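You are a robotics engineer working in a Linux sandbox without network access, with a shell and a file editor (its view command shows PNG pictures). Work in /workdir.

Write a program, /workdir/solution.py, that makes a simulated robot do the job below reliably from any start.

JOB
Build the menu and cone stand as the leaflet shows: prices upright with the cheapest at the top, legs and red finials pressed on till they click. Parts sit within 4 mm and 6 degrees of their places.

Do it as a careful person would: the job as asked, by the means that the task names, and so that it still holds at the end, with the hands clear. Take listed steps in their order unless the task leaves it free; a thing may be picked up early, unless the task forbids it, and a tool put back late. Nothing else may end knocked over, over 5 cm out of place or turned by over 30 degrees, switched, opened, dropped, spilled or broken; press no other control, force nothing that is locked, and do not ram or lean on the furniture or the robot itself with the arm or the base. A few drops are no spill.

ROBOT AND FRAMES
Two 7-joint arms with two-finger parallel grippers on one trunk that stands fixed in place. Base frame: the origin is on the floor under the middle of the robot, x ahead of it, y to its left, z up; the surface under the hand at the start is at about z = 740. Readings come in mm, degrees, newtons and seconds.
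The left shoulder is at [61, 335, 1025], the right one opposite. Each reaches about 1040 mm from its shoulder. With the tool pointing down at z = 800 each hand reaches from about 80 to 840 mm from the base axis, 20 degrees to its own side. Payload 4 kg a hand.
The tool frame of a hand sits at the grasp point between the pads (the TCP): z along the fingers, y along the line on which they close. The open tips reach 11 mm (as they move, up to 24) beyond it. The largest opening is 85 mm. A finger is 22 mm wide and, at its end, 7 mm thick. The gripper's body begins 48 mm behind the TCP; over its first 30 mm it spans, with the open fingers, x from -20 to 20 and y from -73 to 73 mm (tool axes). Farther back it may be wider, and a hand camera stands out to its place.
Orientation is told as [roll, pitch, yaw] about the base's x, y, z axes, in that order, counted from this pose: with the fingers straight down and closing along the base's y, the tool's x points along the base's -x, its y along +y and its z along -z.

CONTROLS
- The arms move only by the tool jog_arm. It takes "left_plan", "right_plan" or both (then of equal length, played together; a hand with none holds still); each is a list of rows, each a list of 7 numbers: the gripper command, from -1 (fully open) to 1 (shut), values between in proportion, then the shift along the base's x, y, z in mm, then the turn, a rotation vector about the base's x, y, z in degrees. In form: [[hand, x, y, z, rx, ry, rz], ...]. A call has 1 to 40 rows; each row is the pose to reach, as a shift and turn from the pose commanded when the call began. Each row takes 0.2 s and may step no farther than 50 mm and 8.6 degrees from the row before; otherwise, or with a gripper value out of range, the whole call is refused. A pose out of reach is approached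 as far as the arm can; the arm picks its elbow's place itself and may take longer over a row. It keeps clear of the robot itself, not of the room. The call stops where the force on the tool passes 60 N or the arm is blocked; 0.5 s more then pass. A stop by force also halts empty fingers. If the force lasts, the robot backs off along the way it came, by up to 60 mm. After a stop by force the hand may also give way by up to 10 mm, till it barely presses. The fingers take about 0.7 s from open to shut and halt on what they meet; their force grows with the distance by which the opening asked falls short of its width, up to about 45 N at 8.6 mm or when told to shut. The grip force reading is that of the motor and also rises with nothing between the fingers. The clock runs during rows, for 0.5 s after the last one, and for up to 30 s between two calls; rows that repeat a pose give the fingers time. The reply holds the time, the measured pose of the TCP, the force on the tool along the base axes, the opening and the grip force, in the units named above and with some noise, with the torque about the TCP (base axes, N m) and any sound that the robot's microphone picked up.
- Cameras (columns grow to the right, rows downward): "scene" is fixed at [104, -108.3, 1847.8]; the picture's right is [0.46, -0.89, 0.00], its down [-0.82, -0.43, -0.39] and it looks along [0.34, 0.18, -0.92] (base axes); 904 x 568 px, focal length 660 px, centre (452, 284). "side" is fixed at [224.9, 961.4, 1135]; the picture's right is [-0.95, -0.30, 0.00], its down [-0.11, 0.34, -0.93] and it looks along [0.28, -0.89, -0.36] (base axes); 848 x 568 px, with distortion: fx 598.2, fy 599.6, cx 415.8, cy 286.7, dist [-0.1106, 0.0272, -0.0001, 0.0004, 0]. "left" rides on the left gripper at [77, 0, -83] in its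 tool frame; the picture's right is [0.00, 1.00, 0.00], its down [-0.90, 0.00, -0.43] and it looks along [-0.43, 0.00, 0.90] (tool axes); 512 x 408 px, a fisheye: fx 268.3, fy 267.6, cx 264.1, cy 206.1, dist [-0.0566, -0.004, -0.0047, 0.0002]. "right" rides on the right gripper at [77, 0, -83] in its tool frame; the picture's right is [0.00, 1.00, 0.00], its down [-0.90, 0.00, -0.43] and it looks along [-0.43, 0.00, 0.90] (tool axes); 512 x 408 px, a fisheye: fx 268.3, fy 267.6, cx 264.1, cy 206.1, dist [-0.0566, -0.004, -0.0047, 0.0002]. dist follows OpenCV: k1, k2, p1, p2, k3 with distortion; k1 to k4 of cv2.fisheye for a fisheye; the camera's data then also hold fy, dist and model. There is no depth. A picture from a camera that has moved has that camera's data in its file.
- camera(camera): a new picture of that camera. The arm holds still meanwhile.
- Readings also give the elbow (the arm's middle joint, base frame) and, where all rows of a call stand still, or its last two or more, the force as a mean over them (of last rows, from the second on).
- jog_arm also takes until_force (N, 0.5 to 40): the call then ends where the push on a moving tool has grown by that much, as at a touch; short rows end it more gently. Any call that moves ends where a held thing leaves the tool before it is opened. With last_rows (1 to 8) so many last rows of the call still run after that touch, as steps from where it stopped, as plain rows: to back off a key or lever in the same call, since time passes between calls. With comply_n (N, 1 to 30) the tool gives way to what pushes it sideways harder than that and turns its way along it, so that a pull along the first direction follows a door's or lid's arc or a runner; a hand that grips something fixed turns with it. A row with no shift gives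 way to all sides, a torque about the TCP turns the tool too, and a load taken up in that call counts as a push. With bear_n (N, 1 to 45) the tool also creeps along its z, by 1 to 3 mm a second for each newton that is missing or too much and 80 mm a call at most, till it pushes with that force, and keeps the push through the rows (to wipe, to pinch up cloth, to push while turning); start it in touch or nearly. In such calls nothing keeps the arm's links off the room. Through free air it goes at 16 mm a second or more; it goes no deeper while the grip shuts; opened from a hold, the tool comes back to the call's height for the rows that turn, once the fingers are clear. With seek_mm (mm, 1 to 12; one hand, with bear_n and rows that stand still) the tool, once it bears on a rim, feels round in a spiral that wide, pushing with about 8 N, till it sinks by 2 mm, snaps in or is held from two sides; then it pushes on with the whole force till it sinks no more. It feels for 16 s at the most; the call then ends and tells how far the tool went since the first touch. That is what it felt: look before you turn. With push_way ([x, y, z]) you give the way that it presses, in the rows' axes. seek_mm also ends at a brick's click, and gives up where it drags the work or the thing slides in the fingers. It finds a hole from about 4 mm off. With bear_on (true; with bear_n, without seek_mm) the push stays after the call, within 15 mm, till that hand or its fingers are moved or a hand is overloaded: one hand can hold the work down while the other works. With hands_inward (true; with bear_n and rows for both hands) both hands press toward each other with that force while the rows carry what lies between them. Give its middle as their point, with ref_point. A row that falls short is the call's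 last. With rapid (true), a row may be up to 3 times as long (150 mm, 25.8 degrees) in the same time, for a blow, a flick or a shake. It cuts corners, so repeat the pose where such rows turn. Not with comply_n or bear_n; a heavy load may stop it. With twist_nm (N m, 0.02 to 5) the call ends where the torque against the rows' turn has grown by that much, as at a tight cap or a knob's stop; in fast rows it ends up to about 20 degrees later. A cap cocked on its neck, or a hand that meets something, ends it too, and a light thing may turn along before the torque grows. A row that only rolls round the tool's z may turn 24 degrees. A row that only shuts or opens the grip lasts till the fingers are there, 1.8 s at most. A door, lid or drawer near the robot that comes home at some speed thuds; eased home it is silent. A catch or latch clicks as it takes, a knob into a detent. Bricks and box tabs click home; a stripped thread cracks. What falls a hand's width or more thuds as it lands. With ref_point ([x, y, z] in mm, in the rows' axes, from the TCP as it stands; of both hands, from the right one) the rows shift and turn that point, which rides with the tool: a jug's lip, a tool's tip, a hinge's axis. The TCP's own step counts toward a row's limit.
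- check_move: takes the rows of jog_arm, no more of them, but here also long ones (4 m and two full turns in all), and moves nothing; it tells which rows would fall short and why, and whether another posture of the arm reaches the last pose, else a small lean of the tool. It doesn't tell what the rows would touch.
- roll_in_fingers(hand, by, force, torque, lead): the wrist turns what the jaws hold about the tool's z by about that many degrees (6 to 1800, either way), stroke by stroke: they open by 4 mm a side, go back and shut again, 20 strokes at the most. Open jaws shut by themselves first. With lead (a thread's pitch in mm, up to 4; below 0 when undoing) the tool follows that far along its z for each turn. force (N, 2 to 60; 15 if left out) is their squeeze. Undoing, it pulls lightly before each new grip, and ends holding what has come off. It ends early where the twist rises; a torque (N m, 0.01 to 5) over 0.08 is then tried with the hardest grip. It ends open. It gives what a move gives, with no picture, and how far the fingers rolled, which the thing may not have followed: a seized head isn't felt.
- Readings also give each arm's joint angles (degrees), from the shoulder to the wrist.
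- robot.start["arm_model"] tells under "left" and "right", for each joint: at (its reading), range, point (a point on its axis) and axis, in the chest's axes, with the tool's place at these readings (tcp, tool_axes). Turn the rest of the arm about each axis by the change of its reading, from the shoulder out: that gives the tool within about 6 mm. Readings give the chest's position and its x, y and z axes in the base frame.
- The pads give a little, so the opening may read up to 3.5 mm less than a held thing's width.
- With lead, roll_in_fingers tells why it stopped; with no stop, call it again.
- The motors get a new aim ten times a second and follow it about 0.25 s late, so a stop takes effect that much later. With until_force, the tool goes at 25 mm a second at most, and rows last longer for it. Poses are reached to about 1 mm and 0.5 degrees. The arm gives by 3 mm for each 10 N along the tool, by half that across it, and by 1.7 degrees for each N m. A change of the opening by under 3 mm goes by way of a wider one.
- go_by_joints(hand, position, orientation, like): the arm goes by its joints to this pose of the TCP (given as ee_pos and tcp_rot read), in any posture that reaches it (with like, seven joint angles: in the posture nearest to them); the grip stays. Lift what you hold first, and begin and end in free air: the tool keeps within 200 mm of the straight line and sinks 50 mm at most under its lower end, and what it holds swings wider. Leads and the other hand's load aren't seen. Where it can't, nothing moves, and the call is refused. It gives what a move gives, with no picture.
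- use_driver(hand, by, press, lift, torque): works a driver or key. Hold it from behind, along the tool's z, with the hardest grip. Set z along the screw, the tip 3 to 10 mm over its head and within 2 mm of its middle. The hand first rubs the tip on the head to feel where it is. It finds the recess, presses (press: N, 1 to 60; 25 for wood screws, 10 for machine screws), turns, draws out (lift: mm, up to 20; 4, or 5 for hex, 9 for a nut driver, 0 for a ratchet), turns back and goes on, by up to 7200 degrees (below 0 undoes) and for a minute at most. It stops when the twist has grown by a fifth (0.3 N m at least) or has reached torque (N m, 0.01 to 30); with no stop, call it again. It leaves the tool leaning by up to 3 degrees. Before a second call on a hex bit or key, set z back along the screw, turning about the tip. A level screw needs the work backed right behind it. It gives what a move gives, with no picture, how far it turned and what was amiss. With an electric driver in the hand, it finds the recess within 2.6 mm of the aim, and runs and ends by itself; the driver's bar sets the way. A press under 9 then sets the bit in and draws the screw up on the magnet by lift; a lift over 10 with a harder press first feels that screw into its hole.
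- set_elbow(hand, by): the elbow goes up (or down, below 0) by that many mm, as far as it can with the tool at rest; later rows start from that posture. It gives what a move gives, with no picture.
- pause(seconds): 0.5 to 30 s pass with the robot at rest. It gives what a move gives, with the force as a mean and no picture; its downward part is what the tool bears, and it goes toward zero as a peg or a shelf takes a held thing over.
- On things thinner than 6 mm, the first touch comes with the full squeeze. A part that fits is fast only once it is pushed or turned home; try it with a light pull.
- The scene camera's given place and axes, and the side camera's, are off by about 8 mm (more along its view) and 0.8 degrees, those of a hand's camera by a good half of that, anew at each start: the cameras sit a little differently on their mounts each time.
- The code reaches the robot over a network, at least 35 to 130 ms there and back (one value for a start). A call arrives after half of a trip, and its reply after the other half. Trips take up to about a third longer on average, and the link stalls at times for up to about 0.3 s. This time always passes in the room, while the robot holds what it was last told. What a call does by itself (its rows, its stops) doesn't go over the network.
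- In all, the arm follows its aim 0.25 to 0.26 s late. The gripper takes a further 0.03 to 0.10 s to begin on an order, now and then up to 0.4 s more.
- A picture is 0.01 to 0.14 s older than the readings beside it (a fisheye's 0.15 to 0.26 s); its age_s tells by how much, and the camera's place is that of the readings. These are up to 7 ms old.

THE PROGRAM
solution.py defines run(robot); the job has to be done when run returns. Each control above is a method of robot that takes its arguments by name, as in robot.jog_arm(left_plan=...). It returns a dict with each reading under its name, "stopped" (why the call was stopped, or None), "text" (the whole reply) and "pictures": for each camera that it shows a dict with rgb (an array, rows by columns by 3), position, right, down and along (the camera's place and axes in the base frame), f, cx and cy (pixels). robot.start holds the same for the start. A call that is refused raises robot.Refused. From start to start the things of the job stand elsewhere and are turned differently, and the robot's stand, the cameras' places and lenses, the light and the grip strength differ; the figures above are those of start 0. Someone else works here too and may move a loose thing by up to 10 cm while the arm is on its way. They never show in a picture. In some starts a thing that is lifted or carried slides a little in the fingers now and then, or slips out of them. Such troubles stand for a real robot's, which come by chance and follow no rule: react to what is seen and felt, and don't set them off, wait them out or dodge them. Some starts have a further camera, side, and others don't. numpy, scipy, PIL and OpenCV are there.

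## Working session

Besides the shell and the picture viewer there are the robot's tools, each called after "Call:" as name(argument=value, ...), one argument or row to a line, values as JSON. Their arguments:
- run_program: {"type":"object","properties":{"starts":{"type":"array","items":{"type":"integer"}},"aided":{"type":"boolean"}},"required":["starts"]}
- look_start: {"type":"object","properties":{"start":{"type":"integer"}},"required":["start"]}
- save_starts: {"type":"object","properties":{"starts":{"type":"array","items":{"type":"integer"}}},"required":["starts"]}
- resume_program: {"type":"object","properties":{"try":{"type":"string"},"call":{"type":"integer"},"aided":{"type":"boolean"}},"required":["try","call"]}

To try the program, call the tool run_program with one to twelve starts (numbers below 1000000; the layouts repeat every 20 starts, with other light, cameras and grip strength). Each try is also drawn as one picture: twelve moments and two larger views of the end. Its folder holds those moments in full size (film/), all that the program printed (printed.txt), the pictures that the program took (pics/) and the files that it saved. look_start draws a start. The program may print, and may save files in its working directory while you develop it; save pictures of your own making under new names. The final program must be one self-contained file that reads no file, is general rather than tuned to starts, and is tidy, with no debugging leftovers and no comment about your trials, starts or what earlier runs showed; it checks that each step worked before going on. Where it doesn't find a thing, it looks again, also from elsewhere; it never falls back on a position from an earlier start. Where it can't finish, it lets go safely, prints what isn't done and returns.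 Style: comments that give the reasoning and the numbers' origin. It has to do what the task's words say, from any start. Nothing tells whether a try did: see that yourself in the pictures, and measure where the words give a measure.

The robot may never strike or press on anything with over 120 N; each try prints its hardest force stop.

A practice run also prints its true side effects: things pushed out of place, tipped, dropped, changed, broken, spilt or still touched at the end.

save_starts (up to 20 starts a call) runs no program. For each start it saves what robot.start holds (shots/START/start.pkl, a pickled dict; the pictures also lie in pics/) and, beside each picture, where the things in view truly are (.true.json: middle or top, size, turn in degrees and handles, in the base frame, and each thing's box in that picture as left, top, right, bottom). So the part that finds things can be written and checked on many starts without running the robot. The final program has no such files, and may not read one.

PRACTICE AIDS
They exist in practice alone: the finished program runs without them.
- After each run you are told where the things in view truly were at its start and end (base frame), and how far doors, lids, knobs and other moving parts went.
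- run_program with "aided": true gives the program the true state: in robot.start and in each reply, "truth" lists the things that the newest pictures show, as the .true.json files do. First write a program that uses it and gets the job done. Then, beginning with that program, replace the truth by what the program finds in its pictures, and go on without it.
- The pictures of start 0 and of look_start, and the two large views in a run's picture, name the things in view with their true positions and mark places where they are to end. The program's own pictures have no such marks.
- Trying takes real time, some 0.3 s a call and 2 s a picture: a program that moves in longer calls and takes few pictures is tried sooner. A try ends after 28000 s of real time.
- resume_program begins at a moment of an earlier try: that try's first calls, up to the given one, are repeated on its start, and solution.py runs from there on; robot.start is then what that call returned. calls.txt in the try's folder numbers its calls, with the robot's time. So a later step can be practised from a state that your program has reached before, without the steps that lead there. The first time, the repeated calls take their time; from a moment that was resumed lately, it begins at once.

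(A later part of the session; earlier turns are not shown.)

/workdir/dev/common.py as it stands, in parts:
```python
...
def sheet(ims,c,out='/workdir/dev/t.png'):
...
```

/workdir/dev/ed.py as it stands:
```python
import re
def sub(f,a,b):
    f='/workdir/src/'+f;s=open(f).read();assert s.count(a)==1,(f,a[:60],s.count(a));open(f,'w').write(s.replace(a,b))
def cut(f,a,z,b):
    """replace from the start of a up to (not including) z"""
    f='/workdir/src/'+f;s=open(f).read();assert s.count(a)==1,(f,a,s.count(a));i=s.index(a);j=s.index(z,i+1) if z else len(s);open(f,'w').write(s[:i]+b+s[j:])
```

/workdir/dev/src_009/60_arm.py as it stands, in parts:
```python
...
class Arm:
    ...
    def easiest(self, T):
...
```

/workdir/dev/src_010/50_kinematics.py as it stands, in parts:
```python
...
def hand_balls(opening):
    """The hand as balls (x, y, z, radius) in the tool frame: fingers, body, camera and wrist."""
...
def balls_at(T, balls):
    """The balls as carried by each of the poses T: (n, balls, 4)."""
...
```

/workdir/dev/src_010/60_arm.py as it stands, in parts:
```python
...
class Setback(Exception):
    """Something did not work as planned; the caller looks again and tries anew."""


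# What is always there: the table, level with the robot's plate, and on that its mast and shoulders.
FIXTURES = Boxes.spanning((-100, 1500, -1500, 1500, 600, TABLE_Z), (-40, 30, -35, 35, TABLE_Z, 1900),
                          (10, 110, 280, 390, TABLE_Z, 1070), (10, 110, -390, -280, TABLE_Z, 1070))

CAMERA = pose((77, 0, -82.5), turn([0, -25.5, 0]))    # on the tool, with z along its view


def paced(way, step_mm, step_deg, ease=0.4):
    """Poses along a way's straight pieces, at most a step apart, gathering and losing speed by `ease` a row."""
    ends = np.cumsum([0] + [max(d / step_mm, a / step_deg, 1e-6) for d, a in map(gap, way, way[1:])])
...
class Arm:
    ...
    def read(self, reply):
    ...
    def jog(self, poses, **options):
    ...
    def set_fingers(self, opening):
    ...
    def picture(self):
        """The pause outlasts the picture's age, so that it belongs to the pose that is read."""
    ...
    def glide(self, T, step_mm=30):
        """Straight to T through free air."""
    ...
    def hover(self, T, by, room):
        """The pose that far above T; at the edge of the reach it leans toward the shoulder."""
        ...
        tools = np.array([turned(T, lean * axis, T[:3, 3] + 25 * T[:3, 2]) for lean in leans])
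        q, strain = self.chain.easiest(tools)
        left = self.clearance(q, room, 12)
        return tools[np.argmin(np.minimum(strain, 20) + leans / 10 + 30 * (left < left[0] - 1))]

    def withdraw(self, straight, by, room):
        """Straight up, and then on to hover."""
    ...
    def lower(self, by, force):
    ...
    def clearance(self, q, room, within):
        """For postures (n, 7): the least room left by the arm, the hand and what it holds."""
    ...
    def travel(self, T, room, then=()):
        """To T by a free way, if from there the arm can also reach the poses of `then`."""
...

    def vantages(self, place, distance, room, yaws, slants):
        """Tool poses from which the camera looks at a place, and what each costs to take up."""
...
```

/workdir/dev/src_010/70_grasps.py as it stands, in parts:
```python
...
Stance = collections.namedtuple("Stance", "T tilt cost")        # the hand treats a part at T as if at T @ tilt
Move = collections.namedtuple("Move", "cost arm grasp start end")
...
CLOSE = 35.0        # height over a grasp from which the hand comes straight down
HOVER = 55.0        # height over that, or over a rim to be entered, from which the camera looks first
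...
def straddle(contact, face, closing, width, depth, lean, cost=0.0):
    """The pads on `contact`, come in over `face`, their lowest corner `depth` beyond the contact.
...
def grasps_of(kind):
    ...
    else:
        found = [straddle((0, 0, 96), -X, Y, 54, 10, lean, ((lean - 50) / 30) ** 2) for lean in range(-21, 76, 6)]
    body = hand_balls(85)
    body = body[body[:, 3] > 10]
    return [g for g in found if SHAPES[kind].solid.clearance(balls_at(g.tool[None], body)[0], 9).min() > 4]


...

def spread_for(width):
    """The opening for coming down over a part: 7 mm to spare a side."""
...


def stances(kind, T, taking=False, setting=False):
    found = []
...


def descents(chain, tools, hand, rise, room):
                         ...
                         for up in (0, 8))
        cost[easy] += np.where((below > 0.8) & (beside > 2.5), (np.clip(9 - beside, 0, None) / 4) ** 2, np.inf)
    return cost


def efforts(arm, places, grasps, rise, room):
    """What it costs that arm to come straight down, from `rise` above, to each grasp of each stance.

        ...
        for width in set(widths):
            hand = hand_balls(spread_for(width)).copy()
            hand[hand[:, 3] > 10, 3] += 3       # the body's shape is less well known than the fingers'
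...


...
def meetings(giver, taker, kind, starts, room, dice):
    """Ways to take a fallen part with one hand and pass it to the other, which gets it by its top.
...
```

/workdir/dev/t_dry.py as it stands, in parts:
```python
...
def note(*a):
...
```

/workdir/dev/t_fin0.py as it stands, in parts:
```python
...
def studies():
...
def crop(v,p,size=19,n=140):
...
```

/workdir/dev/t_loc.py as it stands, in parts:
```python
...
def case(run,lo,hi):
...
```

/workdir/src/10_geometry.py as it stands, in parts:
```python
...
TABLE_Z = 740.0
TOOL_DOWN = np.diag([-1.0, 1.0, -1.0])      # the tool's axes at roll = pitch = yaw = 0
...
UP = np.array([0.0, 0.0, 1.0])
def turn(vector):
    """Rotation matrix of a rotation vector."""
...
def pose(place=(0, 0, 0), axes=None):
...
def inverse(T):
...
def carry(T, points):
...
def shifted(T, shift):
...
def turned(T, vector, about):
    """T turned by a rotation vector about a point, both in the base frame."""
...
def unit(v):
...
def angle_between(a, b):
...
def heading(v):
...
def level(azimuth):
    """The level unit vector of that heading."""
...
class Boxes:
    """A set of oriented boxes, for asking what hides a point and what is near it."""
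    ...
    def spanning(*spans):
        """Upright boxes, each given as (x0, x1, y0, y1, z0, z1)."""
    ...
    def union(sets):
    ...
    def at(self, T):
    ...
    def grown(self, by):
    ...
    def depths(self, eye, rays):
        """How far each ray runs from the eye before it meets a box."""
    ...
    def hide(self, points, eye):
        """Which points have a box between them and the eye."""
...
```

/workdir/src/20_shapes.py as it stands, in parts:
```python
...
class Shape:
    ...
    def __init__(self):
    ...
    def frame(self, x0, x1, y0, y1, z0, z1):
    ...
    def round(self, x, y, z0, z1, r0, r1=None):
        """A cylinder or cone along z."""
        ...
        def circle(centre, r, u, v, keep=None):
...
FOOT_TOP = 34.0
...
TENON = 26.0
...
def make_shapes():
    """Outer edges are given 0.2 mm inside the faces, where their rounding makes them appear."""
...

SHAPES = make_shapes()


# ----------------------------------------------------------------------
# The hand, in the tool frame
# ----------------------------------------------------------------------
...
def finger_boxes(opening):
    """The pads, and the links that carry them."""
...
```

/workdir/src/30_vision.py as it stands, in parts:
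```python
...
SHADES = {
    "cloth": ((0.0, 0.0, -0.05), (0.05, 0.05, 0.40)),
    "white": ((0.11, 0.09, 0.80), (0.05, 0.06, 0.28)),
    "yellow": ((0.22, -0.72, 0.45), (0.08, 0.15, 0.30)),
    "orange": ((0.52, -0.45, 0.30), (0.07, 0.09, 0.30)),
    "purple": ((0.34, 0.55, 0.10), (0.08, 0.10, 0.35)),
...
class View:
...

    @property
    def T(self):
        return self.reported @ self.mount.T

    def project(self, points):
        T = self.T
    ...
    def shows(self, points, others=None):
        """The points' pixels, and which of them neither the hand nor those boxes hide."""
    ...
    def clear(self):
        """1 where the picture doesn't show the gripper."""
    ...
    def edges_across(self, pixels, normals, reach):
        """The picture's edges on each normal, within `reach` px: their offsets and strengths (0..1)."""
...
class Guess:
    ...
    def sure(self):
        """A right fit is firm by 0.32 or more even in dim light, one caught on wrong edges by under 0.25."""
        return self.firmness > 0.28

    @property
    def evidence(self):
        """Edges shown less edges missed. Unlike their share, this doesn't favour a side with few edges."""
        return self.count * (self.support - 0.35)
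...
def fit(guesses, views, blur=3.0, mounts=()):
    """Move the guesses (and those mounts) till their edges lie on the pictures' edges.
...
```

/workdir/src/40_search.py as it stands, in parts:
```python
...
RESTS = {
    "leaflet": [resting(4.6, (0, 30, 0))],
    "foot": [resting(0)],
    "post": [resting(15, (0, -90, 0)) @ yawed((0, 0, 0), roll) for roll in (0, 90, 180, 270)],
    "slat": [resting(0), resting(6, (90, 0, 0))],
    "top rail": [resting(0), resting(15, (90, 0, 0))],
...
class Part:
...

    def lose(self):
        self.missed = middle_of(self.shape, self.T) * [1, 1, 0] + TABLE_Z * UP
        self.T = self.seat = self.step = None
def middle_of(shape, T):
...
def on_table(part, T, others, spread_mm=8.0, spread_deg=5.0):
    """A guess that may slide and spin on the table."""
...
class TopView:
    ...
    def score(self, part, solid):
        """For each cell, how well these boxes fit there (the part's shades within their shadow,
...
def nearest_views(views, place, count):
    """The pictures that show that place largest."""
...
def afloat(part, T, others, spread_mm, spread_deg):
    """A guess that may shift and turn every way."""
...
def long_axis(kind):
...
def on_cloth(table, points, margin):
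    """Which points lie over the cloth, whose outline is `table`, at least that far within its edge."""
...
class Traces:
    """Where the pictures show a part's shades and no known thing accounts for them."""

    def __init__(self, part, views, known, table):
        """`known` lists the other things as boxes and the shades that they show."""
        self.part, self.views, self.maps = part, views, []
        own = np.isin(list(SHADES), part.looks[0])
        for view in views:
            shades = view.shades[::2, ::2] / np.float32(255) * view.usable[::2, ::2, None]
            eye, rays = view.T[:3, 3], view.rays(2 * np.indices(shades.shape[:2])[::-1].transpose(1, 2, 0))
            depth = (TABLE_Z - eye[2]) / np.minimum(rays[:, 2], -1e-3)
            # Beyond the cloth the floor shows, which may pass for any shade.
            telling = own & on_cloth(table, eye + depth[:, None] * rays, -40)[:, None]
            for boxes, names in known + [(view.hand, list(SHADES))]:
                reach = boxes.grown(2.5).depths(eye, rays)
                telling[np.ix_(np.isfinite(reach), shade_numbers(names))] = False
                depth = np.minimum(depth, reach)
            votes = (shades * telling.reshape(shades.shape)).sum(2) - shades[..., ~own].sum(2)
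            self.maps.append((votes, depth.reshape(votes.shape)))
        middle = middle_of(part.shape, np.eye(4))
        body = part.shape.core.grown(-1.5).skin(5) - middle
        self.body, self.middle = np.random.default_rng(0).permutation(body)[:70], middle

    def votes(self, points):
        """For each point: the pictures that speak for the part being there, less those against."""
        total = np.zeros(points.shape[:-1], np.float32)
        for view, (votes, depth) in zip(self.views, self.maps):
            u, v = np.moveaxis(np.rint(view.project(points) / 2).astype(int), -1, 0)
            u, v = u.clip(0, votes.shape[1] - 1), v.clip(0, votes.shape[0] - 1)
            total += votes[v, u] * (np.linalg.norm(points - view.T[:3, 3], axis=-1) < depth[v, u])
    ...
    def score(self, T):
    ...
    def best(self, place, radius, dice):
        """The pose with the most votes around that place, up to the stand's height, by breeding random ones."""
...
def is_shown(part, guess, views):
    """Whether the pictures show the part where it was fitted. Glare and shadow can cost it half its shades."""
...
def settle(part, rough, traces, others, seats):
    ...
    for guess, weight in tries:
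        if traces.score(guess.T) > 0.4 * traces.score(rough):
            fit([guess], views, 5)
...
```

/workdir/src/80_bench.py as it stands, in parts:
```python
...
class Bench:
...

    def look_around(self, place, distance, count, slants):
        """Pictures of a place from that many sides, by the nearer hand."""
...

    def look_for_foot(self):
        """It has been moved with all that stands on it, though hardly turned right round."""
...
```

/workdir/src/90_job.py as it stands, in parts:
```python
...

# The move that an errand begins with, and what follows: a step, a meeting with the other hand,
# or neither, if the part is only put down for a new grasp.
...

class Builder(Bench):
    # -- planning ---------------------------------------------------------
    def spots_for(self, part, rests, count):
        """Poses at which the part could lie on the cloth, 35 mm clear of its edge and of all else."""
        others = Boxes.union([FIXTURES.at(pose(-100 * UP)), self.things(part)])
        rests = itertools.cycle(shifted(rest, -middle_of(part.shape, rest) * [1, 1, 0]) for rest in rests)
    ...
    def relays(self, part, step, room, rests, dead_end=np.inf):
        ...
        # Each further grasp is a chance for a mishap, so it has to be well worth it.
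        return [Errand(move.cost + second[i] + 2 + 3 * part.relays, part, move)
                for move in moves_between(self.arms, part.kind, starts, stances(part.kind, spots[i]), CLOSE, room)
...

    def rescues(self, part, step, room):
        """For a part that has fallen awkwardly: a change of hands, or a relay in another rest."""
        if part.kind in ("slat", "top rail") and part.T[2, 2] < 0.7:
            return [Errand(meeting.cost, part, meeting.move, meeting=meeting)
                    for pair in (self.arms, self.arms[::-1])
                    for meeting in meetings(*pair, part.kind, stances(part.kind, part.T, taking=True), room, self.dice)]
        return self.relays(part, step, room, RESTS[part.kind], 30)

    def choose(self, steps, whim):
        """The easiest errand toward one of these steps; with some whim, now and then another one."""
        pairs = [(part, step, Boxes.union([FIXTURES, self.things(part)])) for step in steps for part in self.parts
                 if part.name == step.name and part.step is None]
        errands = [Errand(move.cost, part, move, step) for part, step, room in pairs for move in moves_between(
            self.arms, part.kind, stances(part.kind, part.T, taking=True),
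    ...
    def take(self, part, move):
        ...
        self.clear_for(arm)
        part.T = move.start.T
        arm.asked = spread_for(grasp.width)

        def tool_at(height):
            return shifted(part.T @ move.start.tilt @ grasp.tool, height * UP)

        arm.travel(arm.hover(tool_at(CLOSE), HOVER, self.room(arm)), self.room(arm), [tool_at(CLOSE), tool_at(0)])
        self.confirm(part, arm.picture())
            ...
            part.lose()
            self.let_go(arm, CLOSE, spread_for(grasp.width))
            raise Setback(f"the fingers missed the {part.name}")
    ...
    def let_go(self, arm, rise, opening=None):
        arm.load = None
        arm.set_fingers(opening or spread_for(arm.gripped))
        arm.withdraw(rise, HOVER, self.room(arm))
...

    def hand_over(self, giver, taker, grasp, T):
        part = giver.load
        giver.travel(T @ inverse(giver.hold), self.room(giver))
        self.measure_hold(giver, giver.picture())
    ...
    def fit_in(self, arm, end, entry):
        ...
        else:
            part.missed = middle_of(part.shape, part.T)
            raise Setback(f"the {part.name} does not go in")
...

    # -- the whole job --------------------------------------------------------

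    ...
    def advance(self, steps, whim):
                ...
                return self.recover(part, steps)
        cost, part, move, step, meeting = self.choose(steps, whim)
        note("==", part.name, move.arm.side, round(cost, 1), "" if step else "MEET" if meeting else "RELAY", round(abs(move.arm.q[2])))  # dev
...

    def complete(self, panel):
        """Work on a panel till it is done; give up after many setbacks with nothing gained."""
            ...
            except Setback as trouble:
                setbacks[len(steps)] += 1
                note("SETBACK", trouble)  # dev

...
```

View /workdir/dev/t.png

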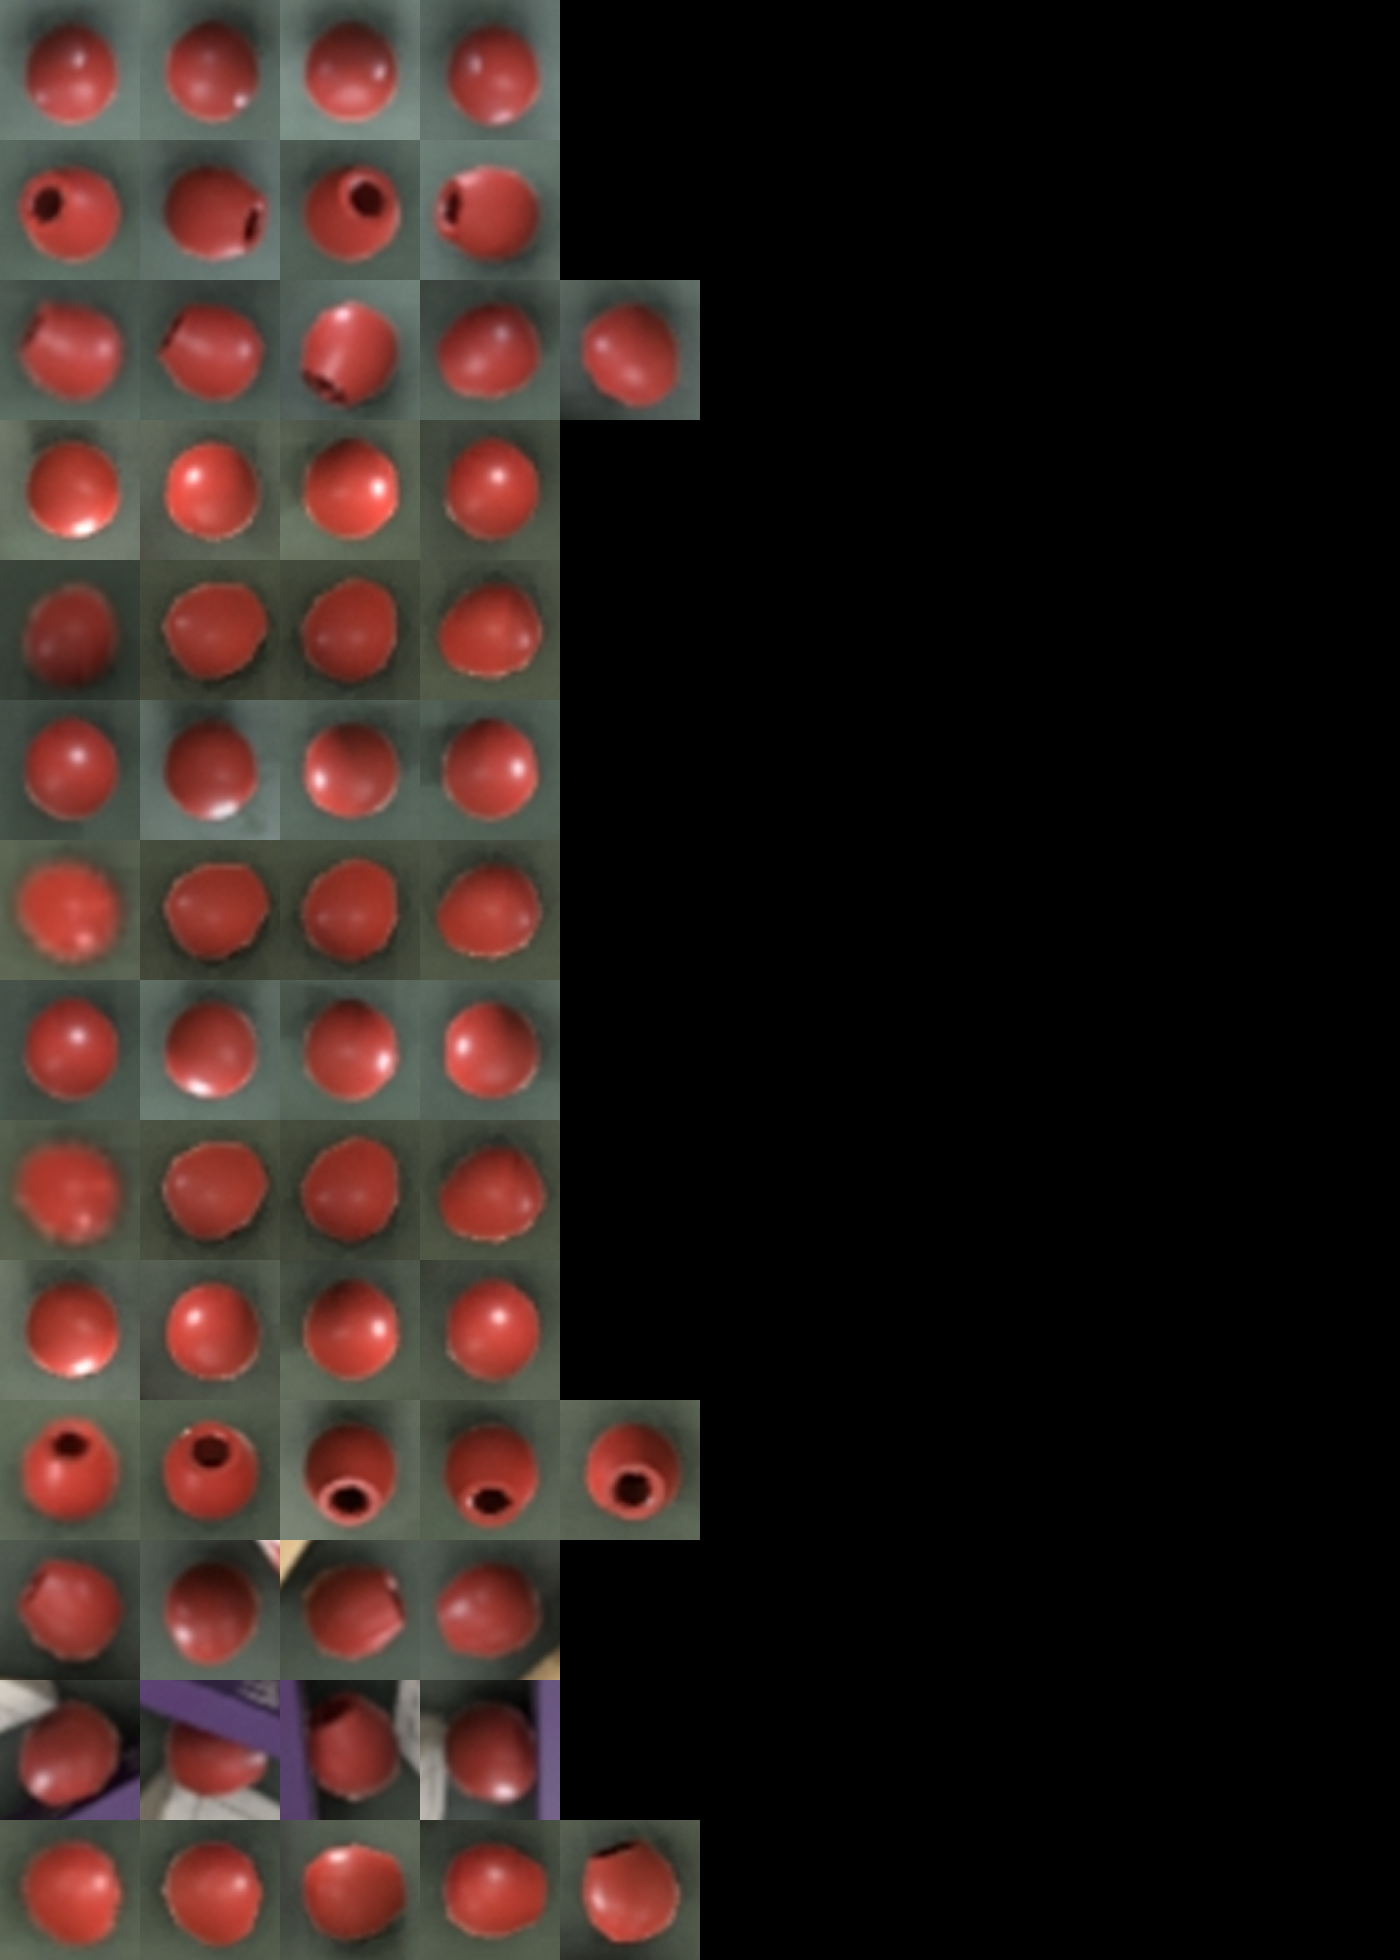

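```bash
cd /workdir; export OMP_NUM_THREADS=1 OPENBLAS_NUM_THREADS=1
python3 - <<'E'
exec(open('dev/ed.py').read())
s=open('src/40_search.py').read()
s+='''

def hole_direction(centre, views, others):
    """Which way a finial's hole points from its centre.

    The hole is a near-black disc of 9 mm. Where it faces away, the outline still tells: the ball
    runs out to a flat ring of 14.6 mm around the hole, which stands 1.7 mm proud of the sphere.
    """
    count = 2000
    height = np.linspace(-1, 1, count)
    spiral = 2.39996 * np.arange(count)     # the golden angle spreads them evenly
    ways = np.c_[np.sqrt(1 - height ** 2)[:, None] * np.c_[np.cos(spiral), np.sin(spiral)], height]
    across = unit(np.cross(ways, [0.3, 0.9, 0.1]))
    disc = 12.2 * ways[:, None] + 2.6 * np.stack([0 * ways, across, -across, np.cross(ways, across), np.cross(across, ways)], 1)
    phi = np.linspace(0, 2 * np.pi, 40, endpoint=False)
    waves = np.c_[np.ones(len(phi)), np.cos(phi), np.sin(phi)]
    marks = np.zeros(count)
    for view in views:
        sight = view.T[:3, 3] - centre
        u = unit(np.cross(sight, [0.3, 0.9, 0.1]))
        out = waves[:, 1:] @ [u, np.cross(unit(sight), u)]
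        pixels, seen = view.shows(centre + 13.3 * out, others)
        if seen.mean() < 0.8:
            continue
        outward = view.project(centre + 14.3 * out) - pixels
        scale = np.linalg.norm(outward, axis=1)         # px a mm
        offsets, strengths = view.edges_across(pixels, unit(outward), math.ceil(2.5 * scale.mean()))
        along = ways @ out.T
        off = 13.3 + offsets[:, 0] / scale - np.maximum(12.8, 12.5 * along + 7.3 * np.sqrt(1 - along ** 2))
        # A shift or a swelling of the whole outline comes from the camera, not from the shape.
        off -= off.clip(-2, 2) @ waves @ np.linalg.pinv(waves)
        outline = (seen * strengths[:, 0] * np.exp(-0.5 * (off / 0.45) ** 2)).mean(1)
        red = view.rgb[..., 0].astype(np.float32)
        body, hole = (cv2.remap(red, *np.float32(view.project(centre + points)).transpose(2, 0, 1), cv2.INTER_LINEAR)
                      for points in (7 * out[None], disc))
        facing = (ways @ unit(sight) - 0.1).clip(0, 0.5)
        marks += scale.mean() ** 2 * (outline + 3 * facing * (0.55 - hole.mean(1) / np.median(body)))
    return ways[marks.argmax()]
'''
open('src/40_search.py','w').write(s)
E
cat > dev/t_fin.py <<'E'
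sys_argv=__import__('sys').argv;del sys_argv[1:]
exec(open('/workdir/dev/t_fin0.py').read())
ims=[]
extra=[('010_start44',758,786,(553,-287,752.5)),('010_start44',870,902,(620,-294,752.5)),('010_start50',468,496,(378.7,-479,753)),('010_start50',590,622,(647.3,-163.8,752.5)),('010_start50',680,709,(660.8,-134.4,753)),('010_start50',792,822,(494.7,-196.1,752.5)),('010_start50',886,915,(632.8,-172.8,752.5)),('010_start50',974,1003,(559.3,-213.6,752.5))]
for run,lo,hi,p in [(r,lo-30,hi,p) for r,lo,hi,p in studies()]+extra:
    p=np.array(p,float);b,views,tr=case(run,lo,hi);t=[(t['tilt'],t['yaw']) for t in tr if 'finial' in t['name'] and np.linalg.norm(t['centre']-p)<9]
    oth=Boxes.union(o.boxes for o in b.parts if o.kind!='finial')
    g=afloat(b.parts[-1],pose(p-12.5*UP),oth,3,1);fit([g],views,3);p=carry(g.T,(0,0,12.5))
    w=hole_direction(p,views,oth);print(run[-2:],hi,p[2].round(1),t,'tilt',round(angle_between(w,-UP)),'az',round(heading(w)),end=' | ' if len(ims)%12<6 else '\n')
    row=[]
    for v in views[-5:]:
        im=crop(v,p,n=110);px=v.project(p[None])[0];k=55/(19*268/np.linalg.norm(v.T[:3,3]-p))
        a=unit(np.cross(w,[.3,.9,.1]));ring=p+12.5*w+7.3*np.array([np.cos(f)*a+np.sin(f)*np.cross(w,a) for f in np.arange(12)*np.pi/6])
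        for q in v.project(ring): cv2.circle(im,tuple(np.rint(55+k*(q-px)).astype(int).tolist()),1,(0,255,0) if w@(v.T[:3,3]-p)>0 else (0,120,255),-1)
        row.append(im)
    ims+=row+[row[0]*0]*(6-len(row))
sheet(ims,12)
E
python3 dev/t_fin.py
```

```text
40 252 753.8 [(0, -145.0)] tilt 6 az -32 | 40 373 753.5 [(119, -75.0)] tilt 123 az -173
40 490 752.9 [(90, -31.0)] tilt 87 az -120 | 43 107 754.0 [] tilt 3 az 138
43 155 753.5 [(81, -94.0)] tilt 77 az -24 | 43 255 753.8 [] tilt 3 az 138
43 321 754.4 [(81, -94.0)] tilt 77 az -24 | 43 415 753.9 [] tilt 3 az 138
43 481 753.3 [(81, -94.0)] tilt 77 az -24 | 43 534 753.9 [] tilt 4 az 53
52 104 753.0 [(180, 86.0)] tilt 180 az -180 | 52 155 753.1 [] tilt 0 az 0
52 205 752.7 [(81, 47.0)] tilt 75 az 118 | 52 254 752.4 [] tilt 78 az 16
44 786 753.1 [] tilt 77 az 113 | 44 902 753.8 [] tilt 81 az -1
50 496 753.7 [] tilt 0 az 0 | 50 622 753.2 [] tilt 85 az -96
50 709 753.8 [] tilt 116 az -127 | 50 822 753.1 [] tilt 80 az -94
50 915 752.7 [] tilt 78 az 69 | 50 1003 753.5 [] tilt 78 az 16
```

View /workdir/dev/t.png

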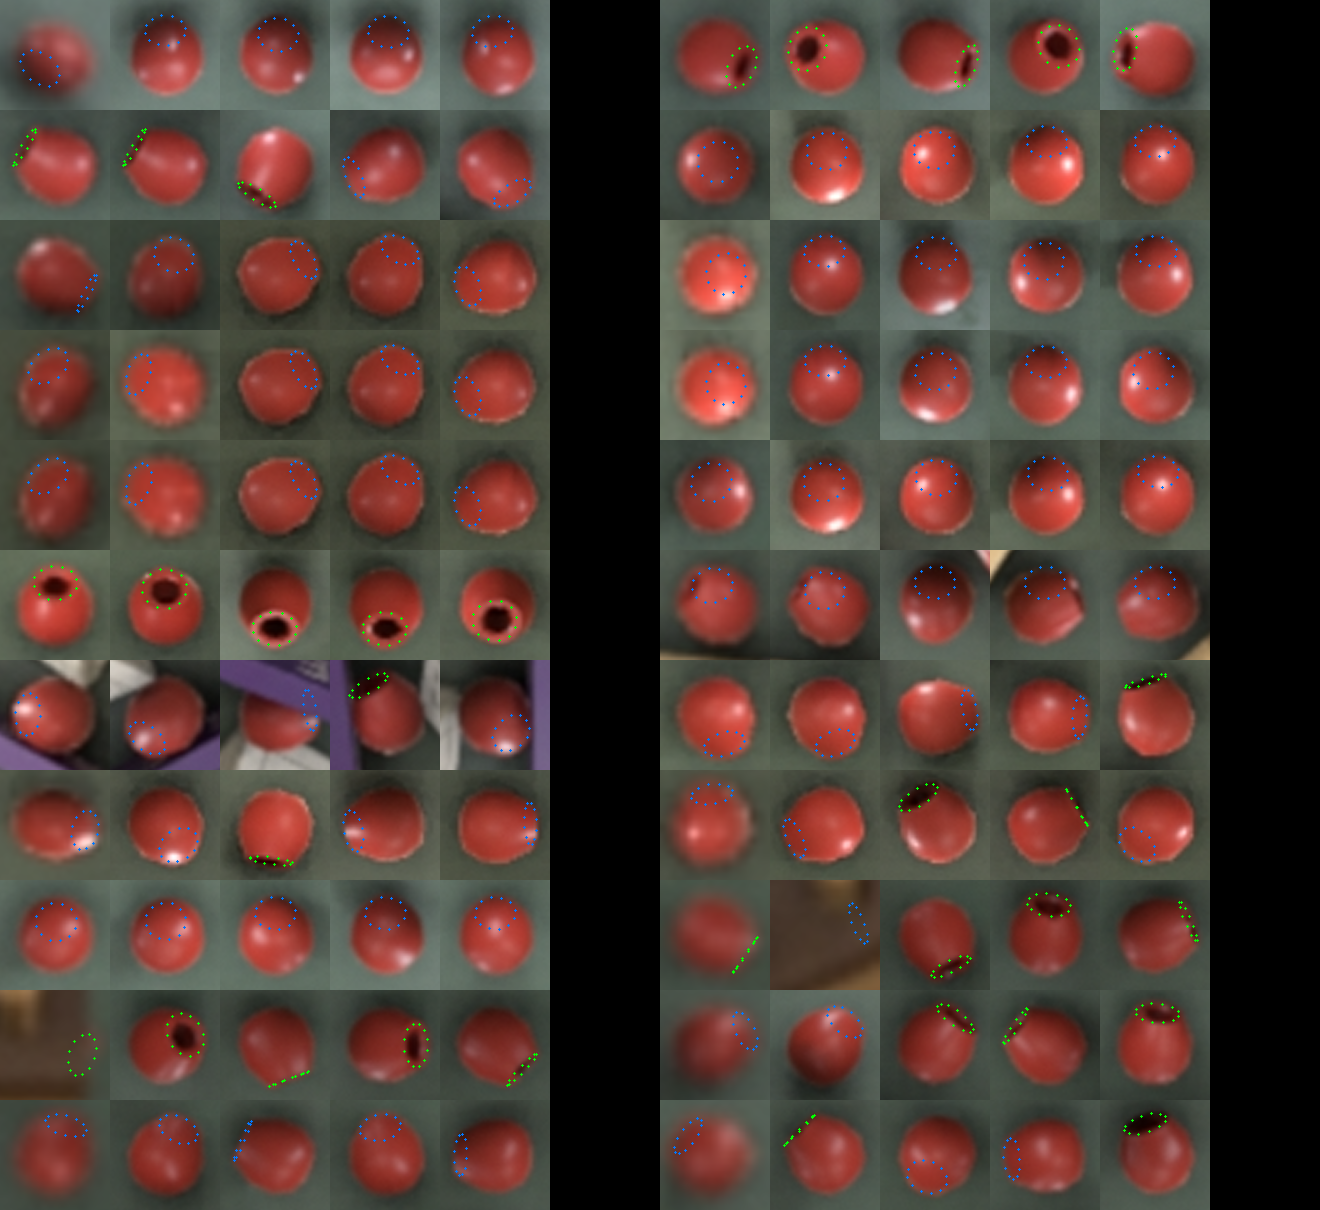

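```bash
cd /workdir; export OMP_NUM_THREADS=1 OPENBLAS_NUM_THREADS=1
python3 - <<'E'
exec(open('dev/ed.py').read())
cut('30_vision.py','        """A right fit is firm','\n    @property\n    def evidence','''        """A right fit is firm by 0.32 or more even in dim light, one caught on wrong edges by under 0.25.

        Only a post's ends, beech against beech, can be fainter; its sides then have to be very clear.
        """
        return self.firmness > (0.15 if self.support > 0.6 else 0.28)
''')
sub('40_search.py','''    def lose(self):''','''    @property
    def middle(self):
        return middle_of(self.shape, self.T)

    def lose(self):''')
sub('40_search.py','self.missed = middle_of(self.shape, self.T) * [1, 1, 0] + TABLE_Z * UP','self.missed = self.middle * [1, 1, 0] + TABLE_Z * UP')
cut('40_search.py','    def __init__(self, part, views, known, table):','    def votes(','''    def __init__(self, part, views, known, table):
        self.views, self.maps = views, []
        own = np.isin(list(SHADES), part.looks[0])
        # Seen against a thing, its own shades tell nothing; against the leaflet's pictures, any shade tells little.
        things = [(thing.boxes, ~np.isin(list(SHADES), thing.looks[0]) * (0.4 if thing.kind == "leaflet" else 1))
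                  for thing in known]
        for view in views:
            shades = view.shades[::2, ::2] / np.float32(255) * view.usable[::2, ::2, None]
            eye, rays = view.T[:3, 3], view.rays(2 * np.indices(shades.shape[:2])[::-1].transpose(1, 2, 0))
            depth = (TABLE_Z - eye[2]) / np.minimum(rays[:, 2], -1e-3)
            ground = eye + depth[:, None] * rays
            # Beyond the cloth and the robot's plate the floor shows, which may pass for any shade.
            telling = np.outer(on_cloth(table, ground, 0) | (np.linalg.norm(ground[:, :2], axis=1) < 300), own * 1.0)
            for boxes, weights in things + [(view.hand, 0), (TRUNK, 0)]:
                reach = boxes.grown(2.5).depths(eye, rays)
                telling[np.isfinite(reach)] *= weights
                depth = np.minimum(depth, reach)
            votes = (shades * telling.reshape(shades.shape)).sum(2) - shades[..., ~own].sum(2)
            self.maps.append((votes, depth.reshape(votes.shape)))
        body = part.shape.core.grown(-1.5).skin(5)
        for x, y, _, r in part.shape.holes:
            body = body[np.hypot(body[:, 0] - x, body[:, 1] - y) > r + 1]
        self.middle = middle_of(part.shape, np.eye(4))
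        self.body = np.random.default_rng(0).permutation(body)[:70] - self.middle

''')
sub('40_search.py','''        if traces.score(guess.T) > 0.4 * traces.score(rough):''','''        if traces.score(guess.T) > 0.25 * traces.score(rough):''')
sub('20_shapes.py','''# ----------------------------------------------------------------------
# The hand, in the tool frame''','''# What is always there: the table, level with the robot's plate, and on that its mast and shoulders.
TRUNK = Boxes.spanning((-40, 30, -35, 35, TABLE_Z, 1900), (10, 110, 280, 390, TABLE_Z, 1070),
                       (10, 110, -390, -280, TABLE_Z, 1070))
FIXTURES = Boxes.union([Boxes.spanning((-100, 1500, -1500, 1500, 600, TABLE_Z)), TRUNK])


# ----------------------------------------------------------------------
# The hand, in the tool frame''')
sub('20_shapes.py','SHAPES = make_shapes()\n\n\n','SHAPES = make_shapes()\n\n')
cut('60_arm.py','''    """Something did not work as planned''','CAMERA = ','''    """Something did not work as planned; the caller looks again and tries anew."""

    weight = 1


class Missing(Setback):
    """A search of the whole table found nothing, which another one will hardly change."""

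    weight = 3


''')
cut('60_arm.py','    def vantages(','        q, strain = self.chain.easiest(tools)\n        cost = strain +','''    def vantages(self, place, distance, room, yaws, slants, offset=0):
        """Tool poses from which the camera looks at a place, and what each costs to take up.

        The place shows `offset` degrees from the picture's middle, away from the fingers.
        """
        looks = np.array([turn([0, 0, yaw]) @ turn([0, slant, 0]) @ TOOL_DOWN for yaw in yaws for slant in slants])
        tools = np.array([pose(place - distance * R[:, 2], R @ turn(-offset * Y)) @ inverse(CAMERA) for R in looks])
''')
# grasps
cut('70_grasps.py','def spread_for(width):','def stances(','''def spread_for(width, spare=7.0):
    """The opening for coming down over a part, with that much to spare a side."""
    return round(min(85, width + 2 * spare))


def opening_for(tool, width, room):
    """The opening that shares a narrow gap evenly between the part and what stands beside it."""
    def margin(spare):
        hand = balls_at(shifted(tool, 8 * UP)[None], hand_balls(spread_for(width, spare)))[0]
        return min(spare, room.clearance(hand, 8).min())
    return spread_for(width, max((7, 6, 5, 4, 3), key=margin))


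''')
sub('70_grasps.py','''        cost[easy] += np.where((below > 0.8) & (beside > 2.5), (np.clip(9 - beside, 0, None) / 4) ** 2, np.inf)''','''        cost[easy] += np.where((below > 0.8) & (beside > 3), ((10 - beside) / 3.5) ** 2, np.inf)''')
sub('70_grasps.py','hand = hand_balls(spread_for(width)).copy()','hand = hand_balls(spread_for(width, 4)).copy()')
sub('70_grasps.py','''for lean in range(-21, 76, 6)]
''','''for lean in range(-21, 76, 6)]
        # Where cones have rolled together, there is still room beside their narrow halves.
        found += [straddle((0, 0, 62), -X, Y, 39, 8, lean, 4) for lean in (-11, 5, 20)]
''')
s=open('src/70_grasps.py').read()
s+='''

def drags(arms, part, others, table):
    """Ways to drag a part by its top toward more room and easier reach; its stances are shifts of the base frame."""
    skin = carry(part.T, part.shape.skin) + 4 * UP
    solid = Boxes.union([TRUNK, others])

    def room_at(shift):
        return solid.clearance(np.c_[skin + shift, np.zeros(len(skin))], 60)

    def worth(shift):
        place = part.middle + shift
        return room_at(shift).mean() - 0.2 * math.hypot(place[0] - 480, max(abs(place[1]) - 300, 0))

    shifts = [shift for shift in (45 * level(azimuth) for azimuth in range(0, 360, 30))
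              if min(room_at(share * shift).min() for share in (0.15, 0.4, 0.7, 1)) > min(room_at(0).min(), 2) - 1
              and on_cloth(table, skin + shift, 0).mean() >= on_cloth(table, skin, 0).mean()]
    touches = []
    for along in (0, -0.2, 0.2):
        above = part.middle + along * np.ptp(part.shape.skin, axis=0).max() * part.T[:3, :3] @ long_axis(part.kind) + 150 * UP
        depth = part.boxes.depths(above, -UP[None])[0]
        touches += [straddle(above - (depth - 3) * UP, Z, level(yaw), 0, 0, lean, 8 * abs(along) + abs(lean) / 25)
                    for yaw in range(0, 360, 30) for lean in (-40, -20, 0, 20, 40) if np.isfinite(depth)]
    places = [Stance(pose(shift), np.eye(4), 0.0) for shift in [0 * UP] + shifts]
    gains = [(worth(shift) - worth(0)) / 3 for shift in shifts]
    moves = []
    for arm in arms:
        cost = efforts(arm, places, touches, CLOSE, Boxes.union([FIXTURES, others]))
        moves += [Move(cost[0, j] + cost[i + 1, j] + touch.cost - gain, arm, touch, places[0], places[i + 1])
                  for i, gain in enumerate(gains) for j, touch in enumerate(touches)]
    return [move for move in moves if np.isfinite(move.cost)]
'''
open('src/70_grasps.py','w').write(s)
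# bench
cut('80_bench.py','    def look_around(','    def look_for_foot(','''    def look_around(self, place, distance, radius, slants):
        """Four pictures by the nearer hand that show, from several sides, what lies within that radius of a place."""
        arm = self.arms[int(place[1] < 0)]
        self.clear_for(arm)
        arm.asked = 85
        tools, cost = arm.vantages(place, distance, self.room(arm), range(0, 360, 30), slants, 14)
        cost += self.dice.random(len(cost))
        eyes = (tools @ CAMERA)[:, :3, 3]
        around = place + np.array([share * radius * level(yaw) + height * UP for share in (0.3, 0.65, 1)
                                   for yaw in range(0, 360, 30) for height in (8, 45)])
        things = self.things()
        seen = np.array([~Boxes.union([things, finger_boxes(85).at(tool)]).hide(around, eye)
                         for tool, eye in zip(tools, eyes)])
        wanted, views = np.ones(len(around)), []
        for _ in range(8):
            i = (cost - 12 * (seen @ wanted) / wanted.sum()).argmin()
            if len(views) == 4 or np.isinf(cost[i]):
                break
            cost += 3 * np.exp(-(np.linalg.norm(eyes - eyes[i], axis=1) / (0.45 * distance)) ** 2)
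            cost[i] = np.inf
            try:
                arm.travel(tools[i], self.room(arm))
            except Setback:
                continue
            views.append(arm.picture())
            wanted[seen[i]] *= 0.6
        return views

    def traces(self, part, views):
        return Traces(part, views, [other for other in self.parts if other is not part and other.T is not None], self.table)

    def review(self, place, views):
        """Find anew the loose parts around a place, as a falling one may have knocked them aside."""
        disturbed = {}
        for part in self.parts[2:]:
            if part.T is not None and part.seat is None and part.boxes.clearance(np.r_[place, 0][None], 200)[0] < 150:
                near = nearest_views(views, part.middle, 2)
                guess = on_table(part, part.T, self.things(part))
                fit([guess], near, 3)
                if is_shown(part, guess, near):
                    part.T = guess.T
                elif guess.count > 30:
                    disturbed[part] = part.T
                    part.lose()
        for part, before in disturbed.items():
            traces = self.traces(part, views)
            rough = traces.best(part.missed, 110, self.dice)
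            part.T = None if rough is None else settle(part, rough, traces, self.things(part), ())
            note("disturbed", part.name, middle_of(part.shape, before), None if part.T is None else part.middle)  # dev
            # It keeps its mark for a closer look when its turn comes; till then it has to be kept clear of.
            part.T = before if part.T is None else part.T

    def look_for(self, part, seats=()):
        """Around where the part went missing, else over the whole table; then from close by, for how it lies."""
        missed = part.missed if part.T is None else part.middle
        part.T = part.missed = None
        views, visited = [], []
        searches = [] if missed is None else [(missed, 260)]
        for centre, radius in searches + [(np.r_[self.table.mean(0), TABLE_Z], 750)]:
            views += self.look_around(centre, 370, 180, (-30, -15, 0, 15, 30)) if centre is missed else self.survey()
            for _ in range(2):
                rough = self.traces(part, views).best(centre, radius, self.dice)
                if rough is None or any(math.dist(middle_of(part.shape, rough), place) < 40 for place in visited):
                    break
                place = middle_of(part.shape, rough)
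                visited.append(place)
                views += self.look_around(place, 240, np.ptp(part.shape.skin, axis=0).max() / 2, (-42, -28, 0, 28, 42))
                self.review(place, views)
                traces = self.traces(part, views)
                rough = traces.best(place, 120, self.dice)
                part.T = None if rough is None else settle(part, rough, traces, self.things(part), seats)
                note("look for", part.name, radius, place, None if part.T is None else (part.middle, part.T[2, :3]))  # dev
                if part.T is not None:
                    return self.find_top(part, nearest_views(views, part.middle, 6))
        part.missed = visited[0] if visited else missed
        raise Missing(f"the {part.name} is nowhere to be seen")

    def find_top(self, part, views):
        """Edges don't tell which way up a slat or a finial is; the lettering and the hole do."""
        middle = part.middle
        if part.kind == "slat":
            match = uprightness(part, views, self.things(part))
            note("text", round(match, 2))  # dev
            # A standing slat is most likely still upright, so it takes a clear reading to say otherwise.
            if match * np.sign(part.T[2, 2] + 0.5) < -0.1 * abs(part.T[2, 2]):
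                part.T = turned(part.T, 180 * part.T[:3, 1], middle)
        if part.kind == "finial":
            hole = hole_direction(middle, views, self.things(part))
            tilt = angle_between(hole, -UP)
            note("hole", round(tilt), round(heading(hole)))  # dev
            # Tilted by less than 30 degrees it would have dropped back onto its ring.
            T = pose(axes=turn(heading(-hole) * UP) @ turn(tilt * (tilt > 30) * Y))
            part.T = shifted(T, middle - middle_of(part.shape, T))

''')
# job
cut('90_job.py','# The move that an errand','class Builder','''Errand = collections.namedtuple("Errand", "cost action arguments")


''')
sub('90_job.py','FIXTURES.at(pose(-100 * UP))','TRUNK')
sub('90_job.py','2 + 3 * part.relays, part, move)','2 + 3 * part.relays, self.relay, (part, move))')
cut('90_job.py','    def rescues(','    def choose(','''    def rescues(self, part, step, room):
        """For a part that has fallen awkwardly: a change of hands, a relay in another rest, or else a drag."""
        if part.kind in ("slat", "top rail") and part.T[2, 2] < 0.7:
            starts = stances(part.kind, part.T, taking=True)
            errands = [Errand(meeting.cost, self.hand_over, (part, meeting)) for pair in (self.arms, self.arms[::-1])
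                       for meeting in meetings(*pair, part.kind, starts, room, self.dice)]
        else:
            errands = self.relays(part, step, room, RESTS[part.kind], 30)
        return errands or [Errand(move.cost + 50, self.drag, (part, move))
                           for move in drags(self.arms, part, self.things(part), self.table)]

''')
sub('90_job.py','Errand(move.cost, part, move, step) for','Errand(move.cost, self.install, (part, move, step))\n                   for')
sub('90_job.py','''        part.T = move.start.T
        arm.asked = spread_for(grasp.width)

        def tool_at(height):
            return shifted(part.T @ move.start.tilt @ grasp.tool, height * UP)

''','''        part.T = move.start.T

        def tool_at(height):
            return shifted(part.T @ move.start.tilt @ grasp.tool, height * UP)

        arm.asked = opening = opening_for(tool_at(0), grasp.width, self.things(part))
''')
sub('90_job.py','self.let_go(arm, CLOSE, spread_for(grasp.width))','self.let_go(arm, CLOSE, opening)')
sub('90_job.py','''        arm.load = None
        arm.set_fingers(opening or spread_for(arm.gripped))''','''        opening = opening or opening_for(arm.T, arm.gripped, self.things(arm.load))
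        arm.load = None
        arm.set_fingers(opening)''')
sub('90_job.py','''    def hand_over(self, giver, taker, grasp, T):
        part = giver.load
        giver.travel(T @ inverse(giver.hold), self.room(giver))''','''    def relay(self, part, move):
        self.take(part, move)
        part.relays += 1
        if move.end.T[2, 3] > TABLE_Z + FOOT_TOP - 1 and part.kind == "post":
            self.fit_in(move.arm, move.end, TENON)
        else:
            self.put_down(move.arm, move.end.T)

    def drag(self, part, move):
        """The shut fingertips press on the part with 6 N; their rubber holds better than what it lies on."""
        arm, tool = move.arm, move.grasp.tool
        self.clear_for(arm)
        arm.asked = 0
        arm.travel(arm.hover(shifted(tool, CLOSE * UP), HOVER, self.room(arm)), self.room(arm), [tool, move.end.T @ tool])
        arm.glide(shifted(tool, 10 * UP))
        part.lose()
        if arm.lower(25, 3):
            arm.jog(paced([arm.T, move.end.T @ arm.T], 4, 4), bear_n=6, push_way=[0, 0, -1])
        arm.withdraw(CLOSE, HOVER, self.room(arm))

    def hand_over(self, part, meeting):
        giver, taker, grasp = meeting.move.arm, meeting.taker, meeting.grasp
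        self.take(part, meeting.move)
        giver.travel(meeting.T @ inverse(giver.hold), self.room(giver))''')
sub('90_job.py','''    # -- the whole job ---''','''    def install(self, part, move, step):
        self.take(part, move)
        self.fit_in(move.arm, move.end, step.entry)
        part.step = step

    # -- the whole job ---''')
cut('90_job.py','        cost, part, move, step, meeting = self.choose','    def complete(','''        errand = self.choose(steps, whim)
        note("==", errand.arguments[0].name, errand.action.__name__, round(errand.cost, 1))  # dev
        errand.action(*errand.arguments)

''')
sub('90_job.py','''                setbacks[len(steps)] += 1
''','''                setbacks[len(steps)] += trouble.weight
''')
sub('90_job.py','part.missed = middle_of(part.shape, part.T)','part.missed = part.middle')
E
sed -i 's/grep -v "$4 in True\\| check \\|  try\\| disturbed\\|hold unsure\\|^\\\[\[0-9\]\*\\\] == .\* \[0-9.\]\*  \[0-9\]\*$/grep -v "$4 in True\\| check \\|  try\\|hold unsure\\| install /' dev/n.sh; cat dev/n.sh | tail -1
sed -i 's/^        known=.*/        known=[o for o in b.parts if o.T is not None];place=next((np.array(re.search(r"\\[([-0-9. ]*)\\]$",x)[1].split(),float) for x in L[i-1:i] if "DROP" in x),place)/' dev/t_loc2.py
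(python3 dev/t_loc2.py 42:73,760 45:290,828 46:723 55:392,992 51:73 > /tmp/a 2>&1 &  python3 dev/t_dry.py 005_start0 006_start19 > /tmp/b 2>&1; wait); cat /tmp/a /tmp/b | sed 's/array//g; s/\.0//g; s/  */ /g; s/[()]//g' | cut -c1-150
```

```text
awk -v a=$2 -v b=$3 '{n=substr($1,2)+0} n>=a&&n<=b' runs/$1/notes.txt | grep -v "$4 in True\| check \|  try\| disturbed\|hold unsure\|^\[[0-9]*\] == .* [0-9.]*  [0-9]*$\| slid \[[-0-9. ]*\] [01] " | uniq -f1 | cut -c1-140 | sed 's/array//g; s/  */ /g'
42 73 post 3 v0.4 [268. -76. 803.] -> None [[365, -50, 755], 90] 2+1s
42 760 leg 7 v3.5 [ 824. -232. 754.] -> [ 822., -234., 752.], [-1., 0., 0.] [] 4+1s
45 290 purple slat 7 v3.7 [580. -61. 785.] -> None [[582, -64, 780], 90] 4+1s
45 828 cone rail 7 v3.5 [ 464. -294. 752.] -> [ 466., -293., 748.], [-0., -0., 1.] [[465, -292, 747], 0] 4+2s
46 723 cone 3 v1.1 [101. -65. 794.] -> None [[298, -109, 755], 79] 2+1s
55 392 top rail 3 v1.7 [ 382. -110. 790.] -> [ 382., -113., 791.], [-0.1, -0.3, 0.9] [[383, -114, 789], 21] 2+1s
55 992 cone rail 7 v5 [ 719. -456. 751.] -> [ 718., -458., 748.], [ 0., -0., 1.] [[718, -459, 747], 0] 4+2s
51 73 post 3 v0.2 [ 381. -160. 751.] -> None [[458, -370, 755], 90] 2+0s
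The stand is built.
005_start0 [] rows s 624.1 69
The stand is built.
006_start19 [] rows s 614 81
```

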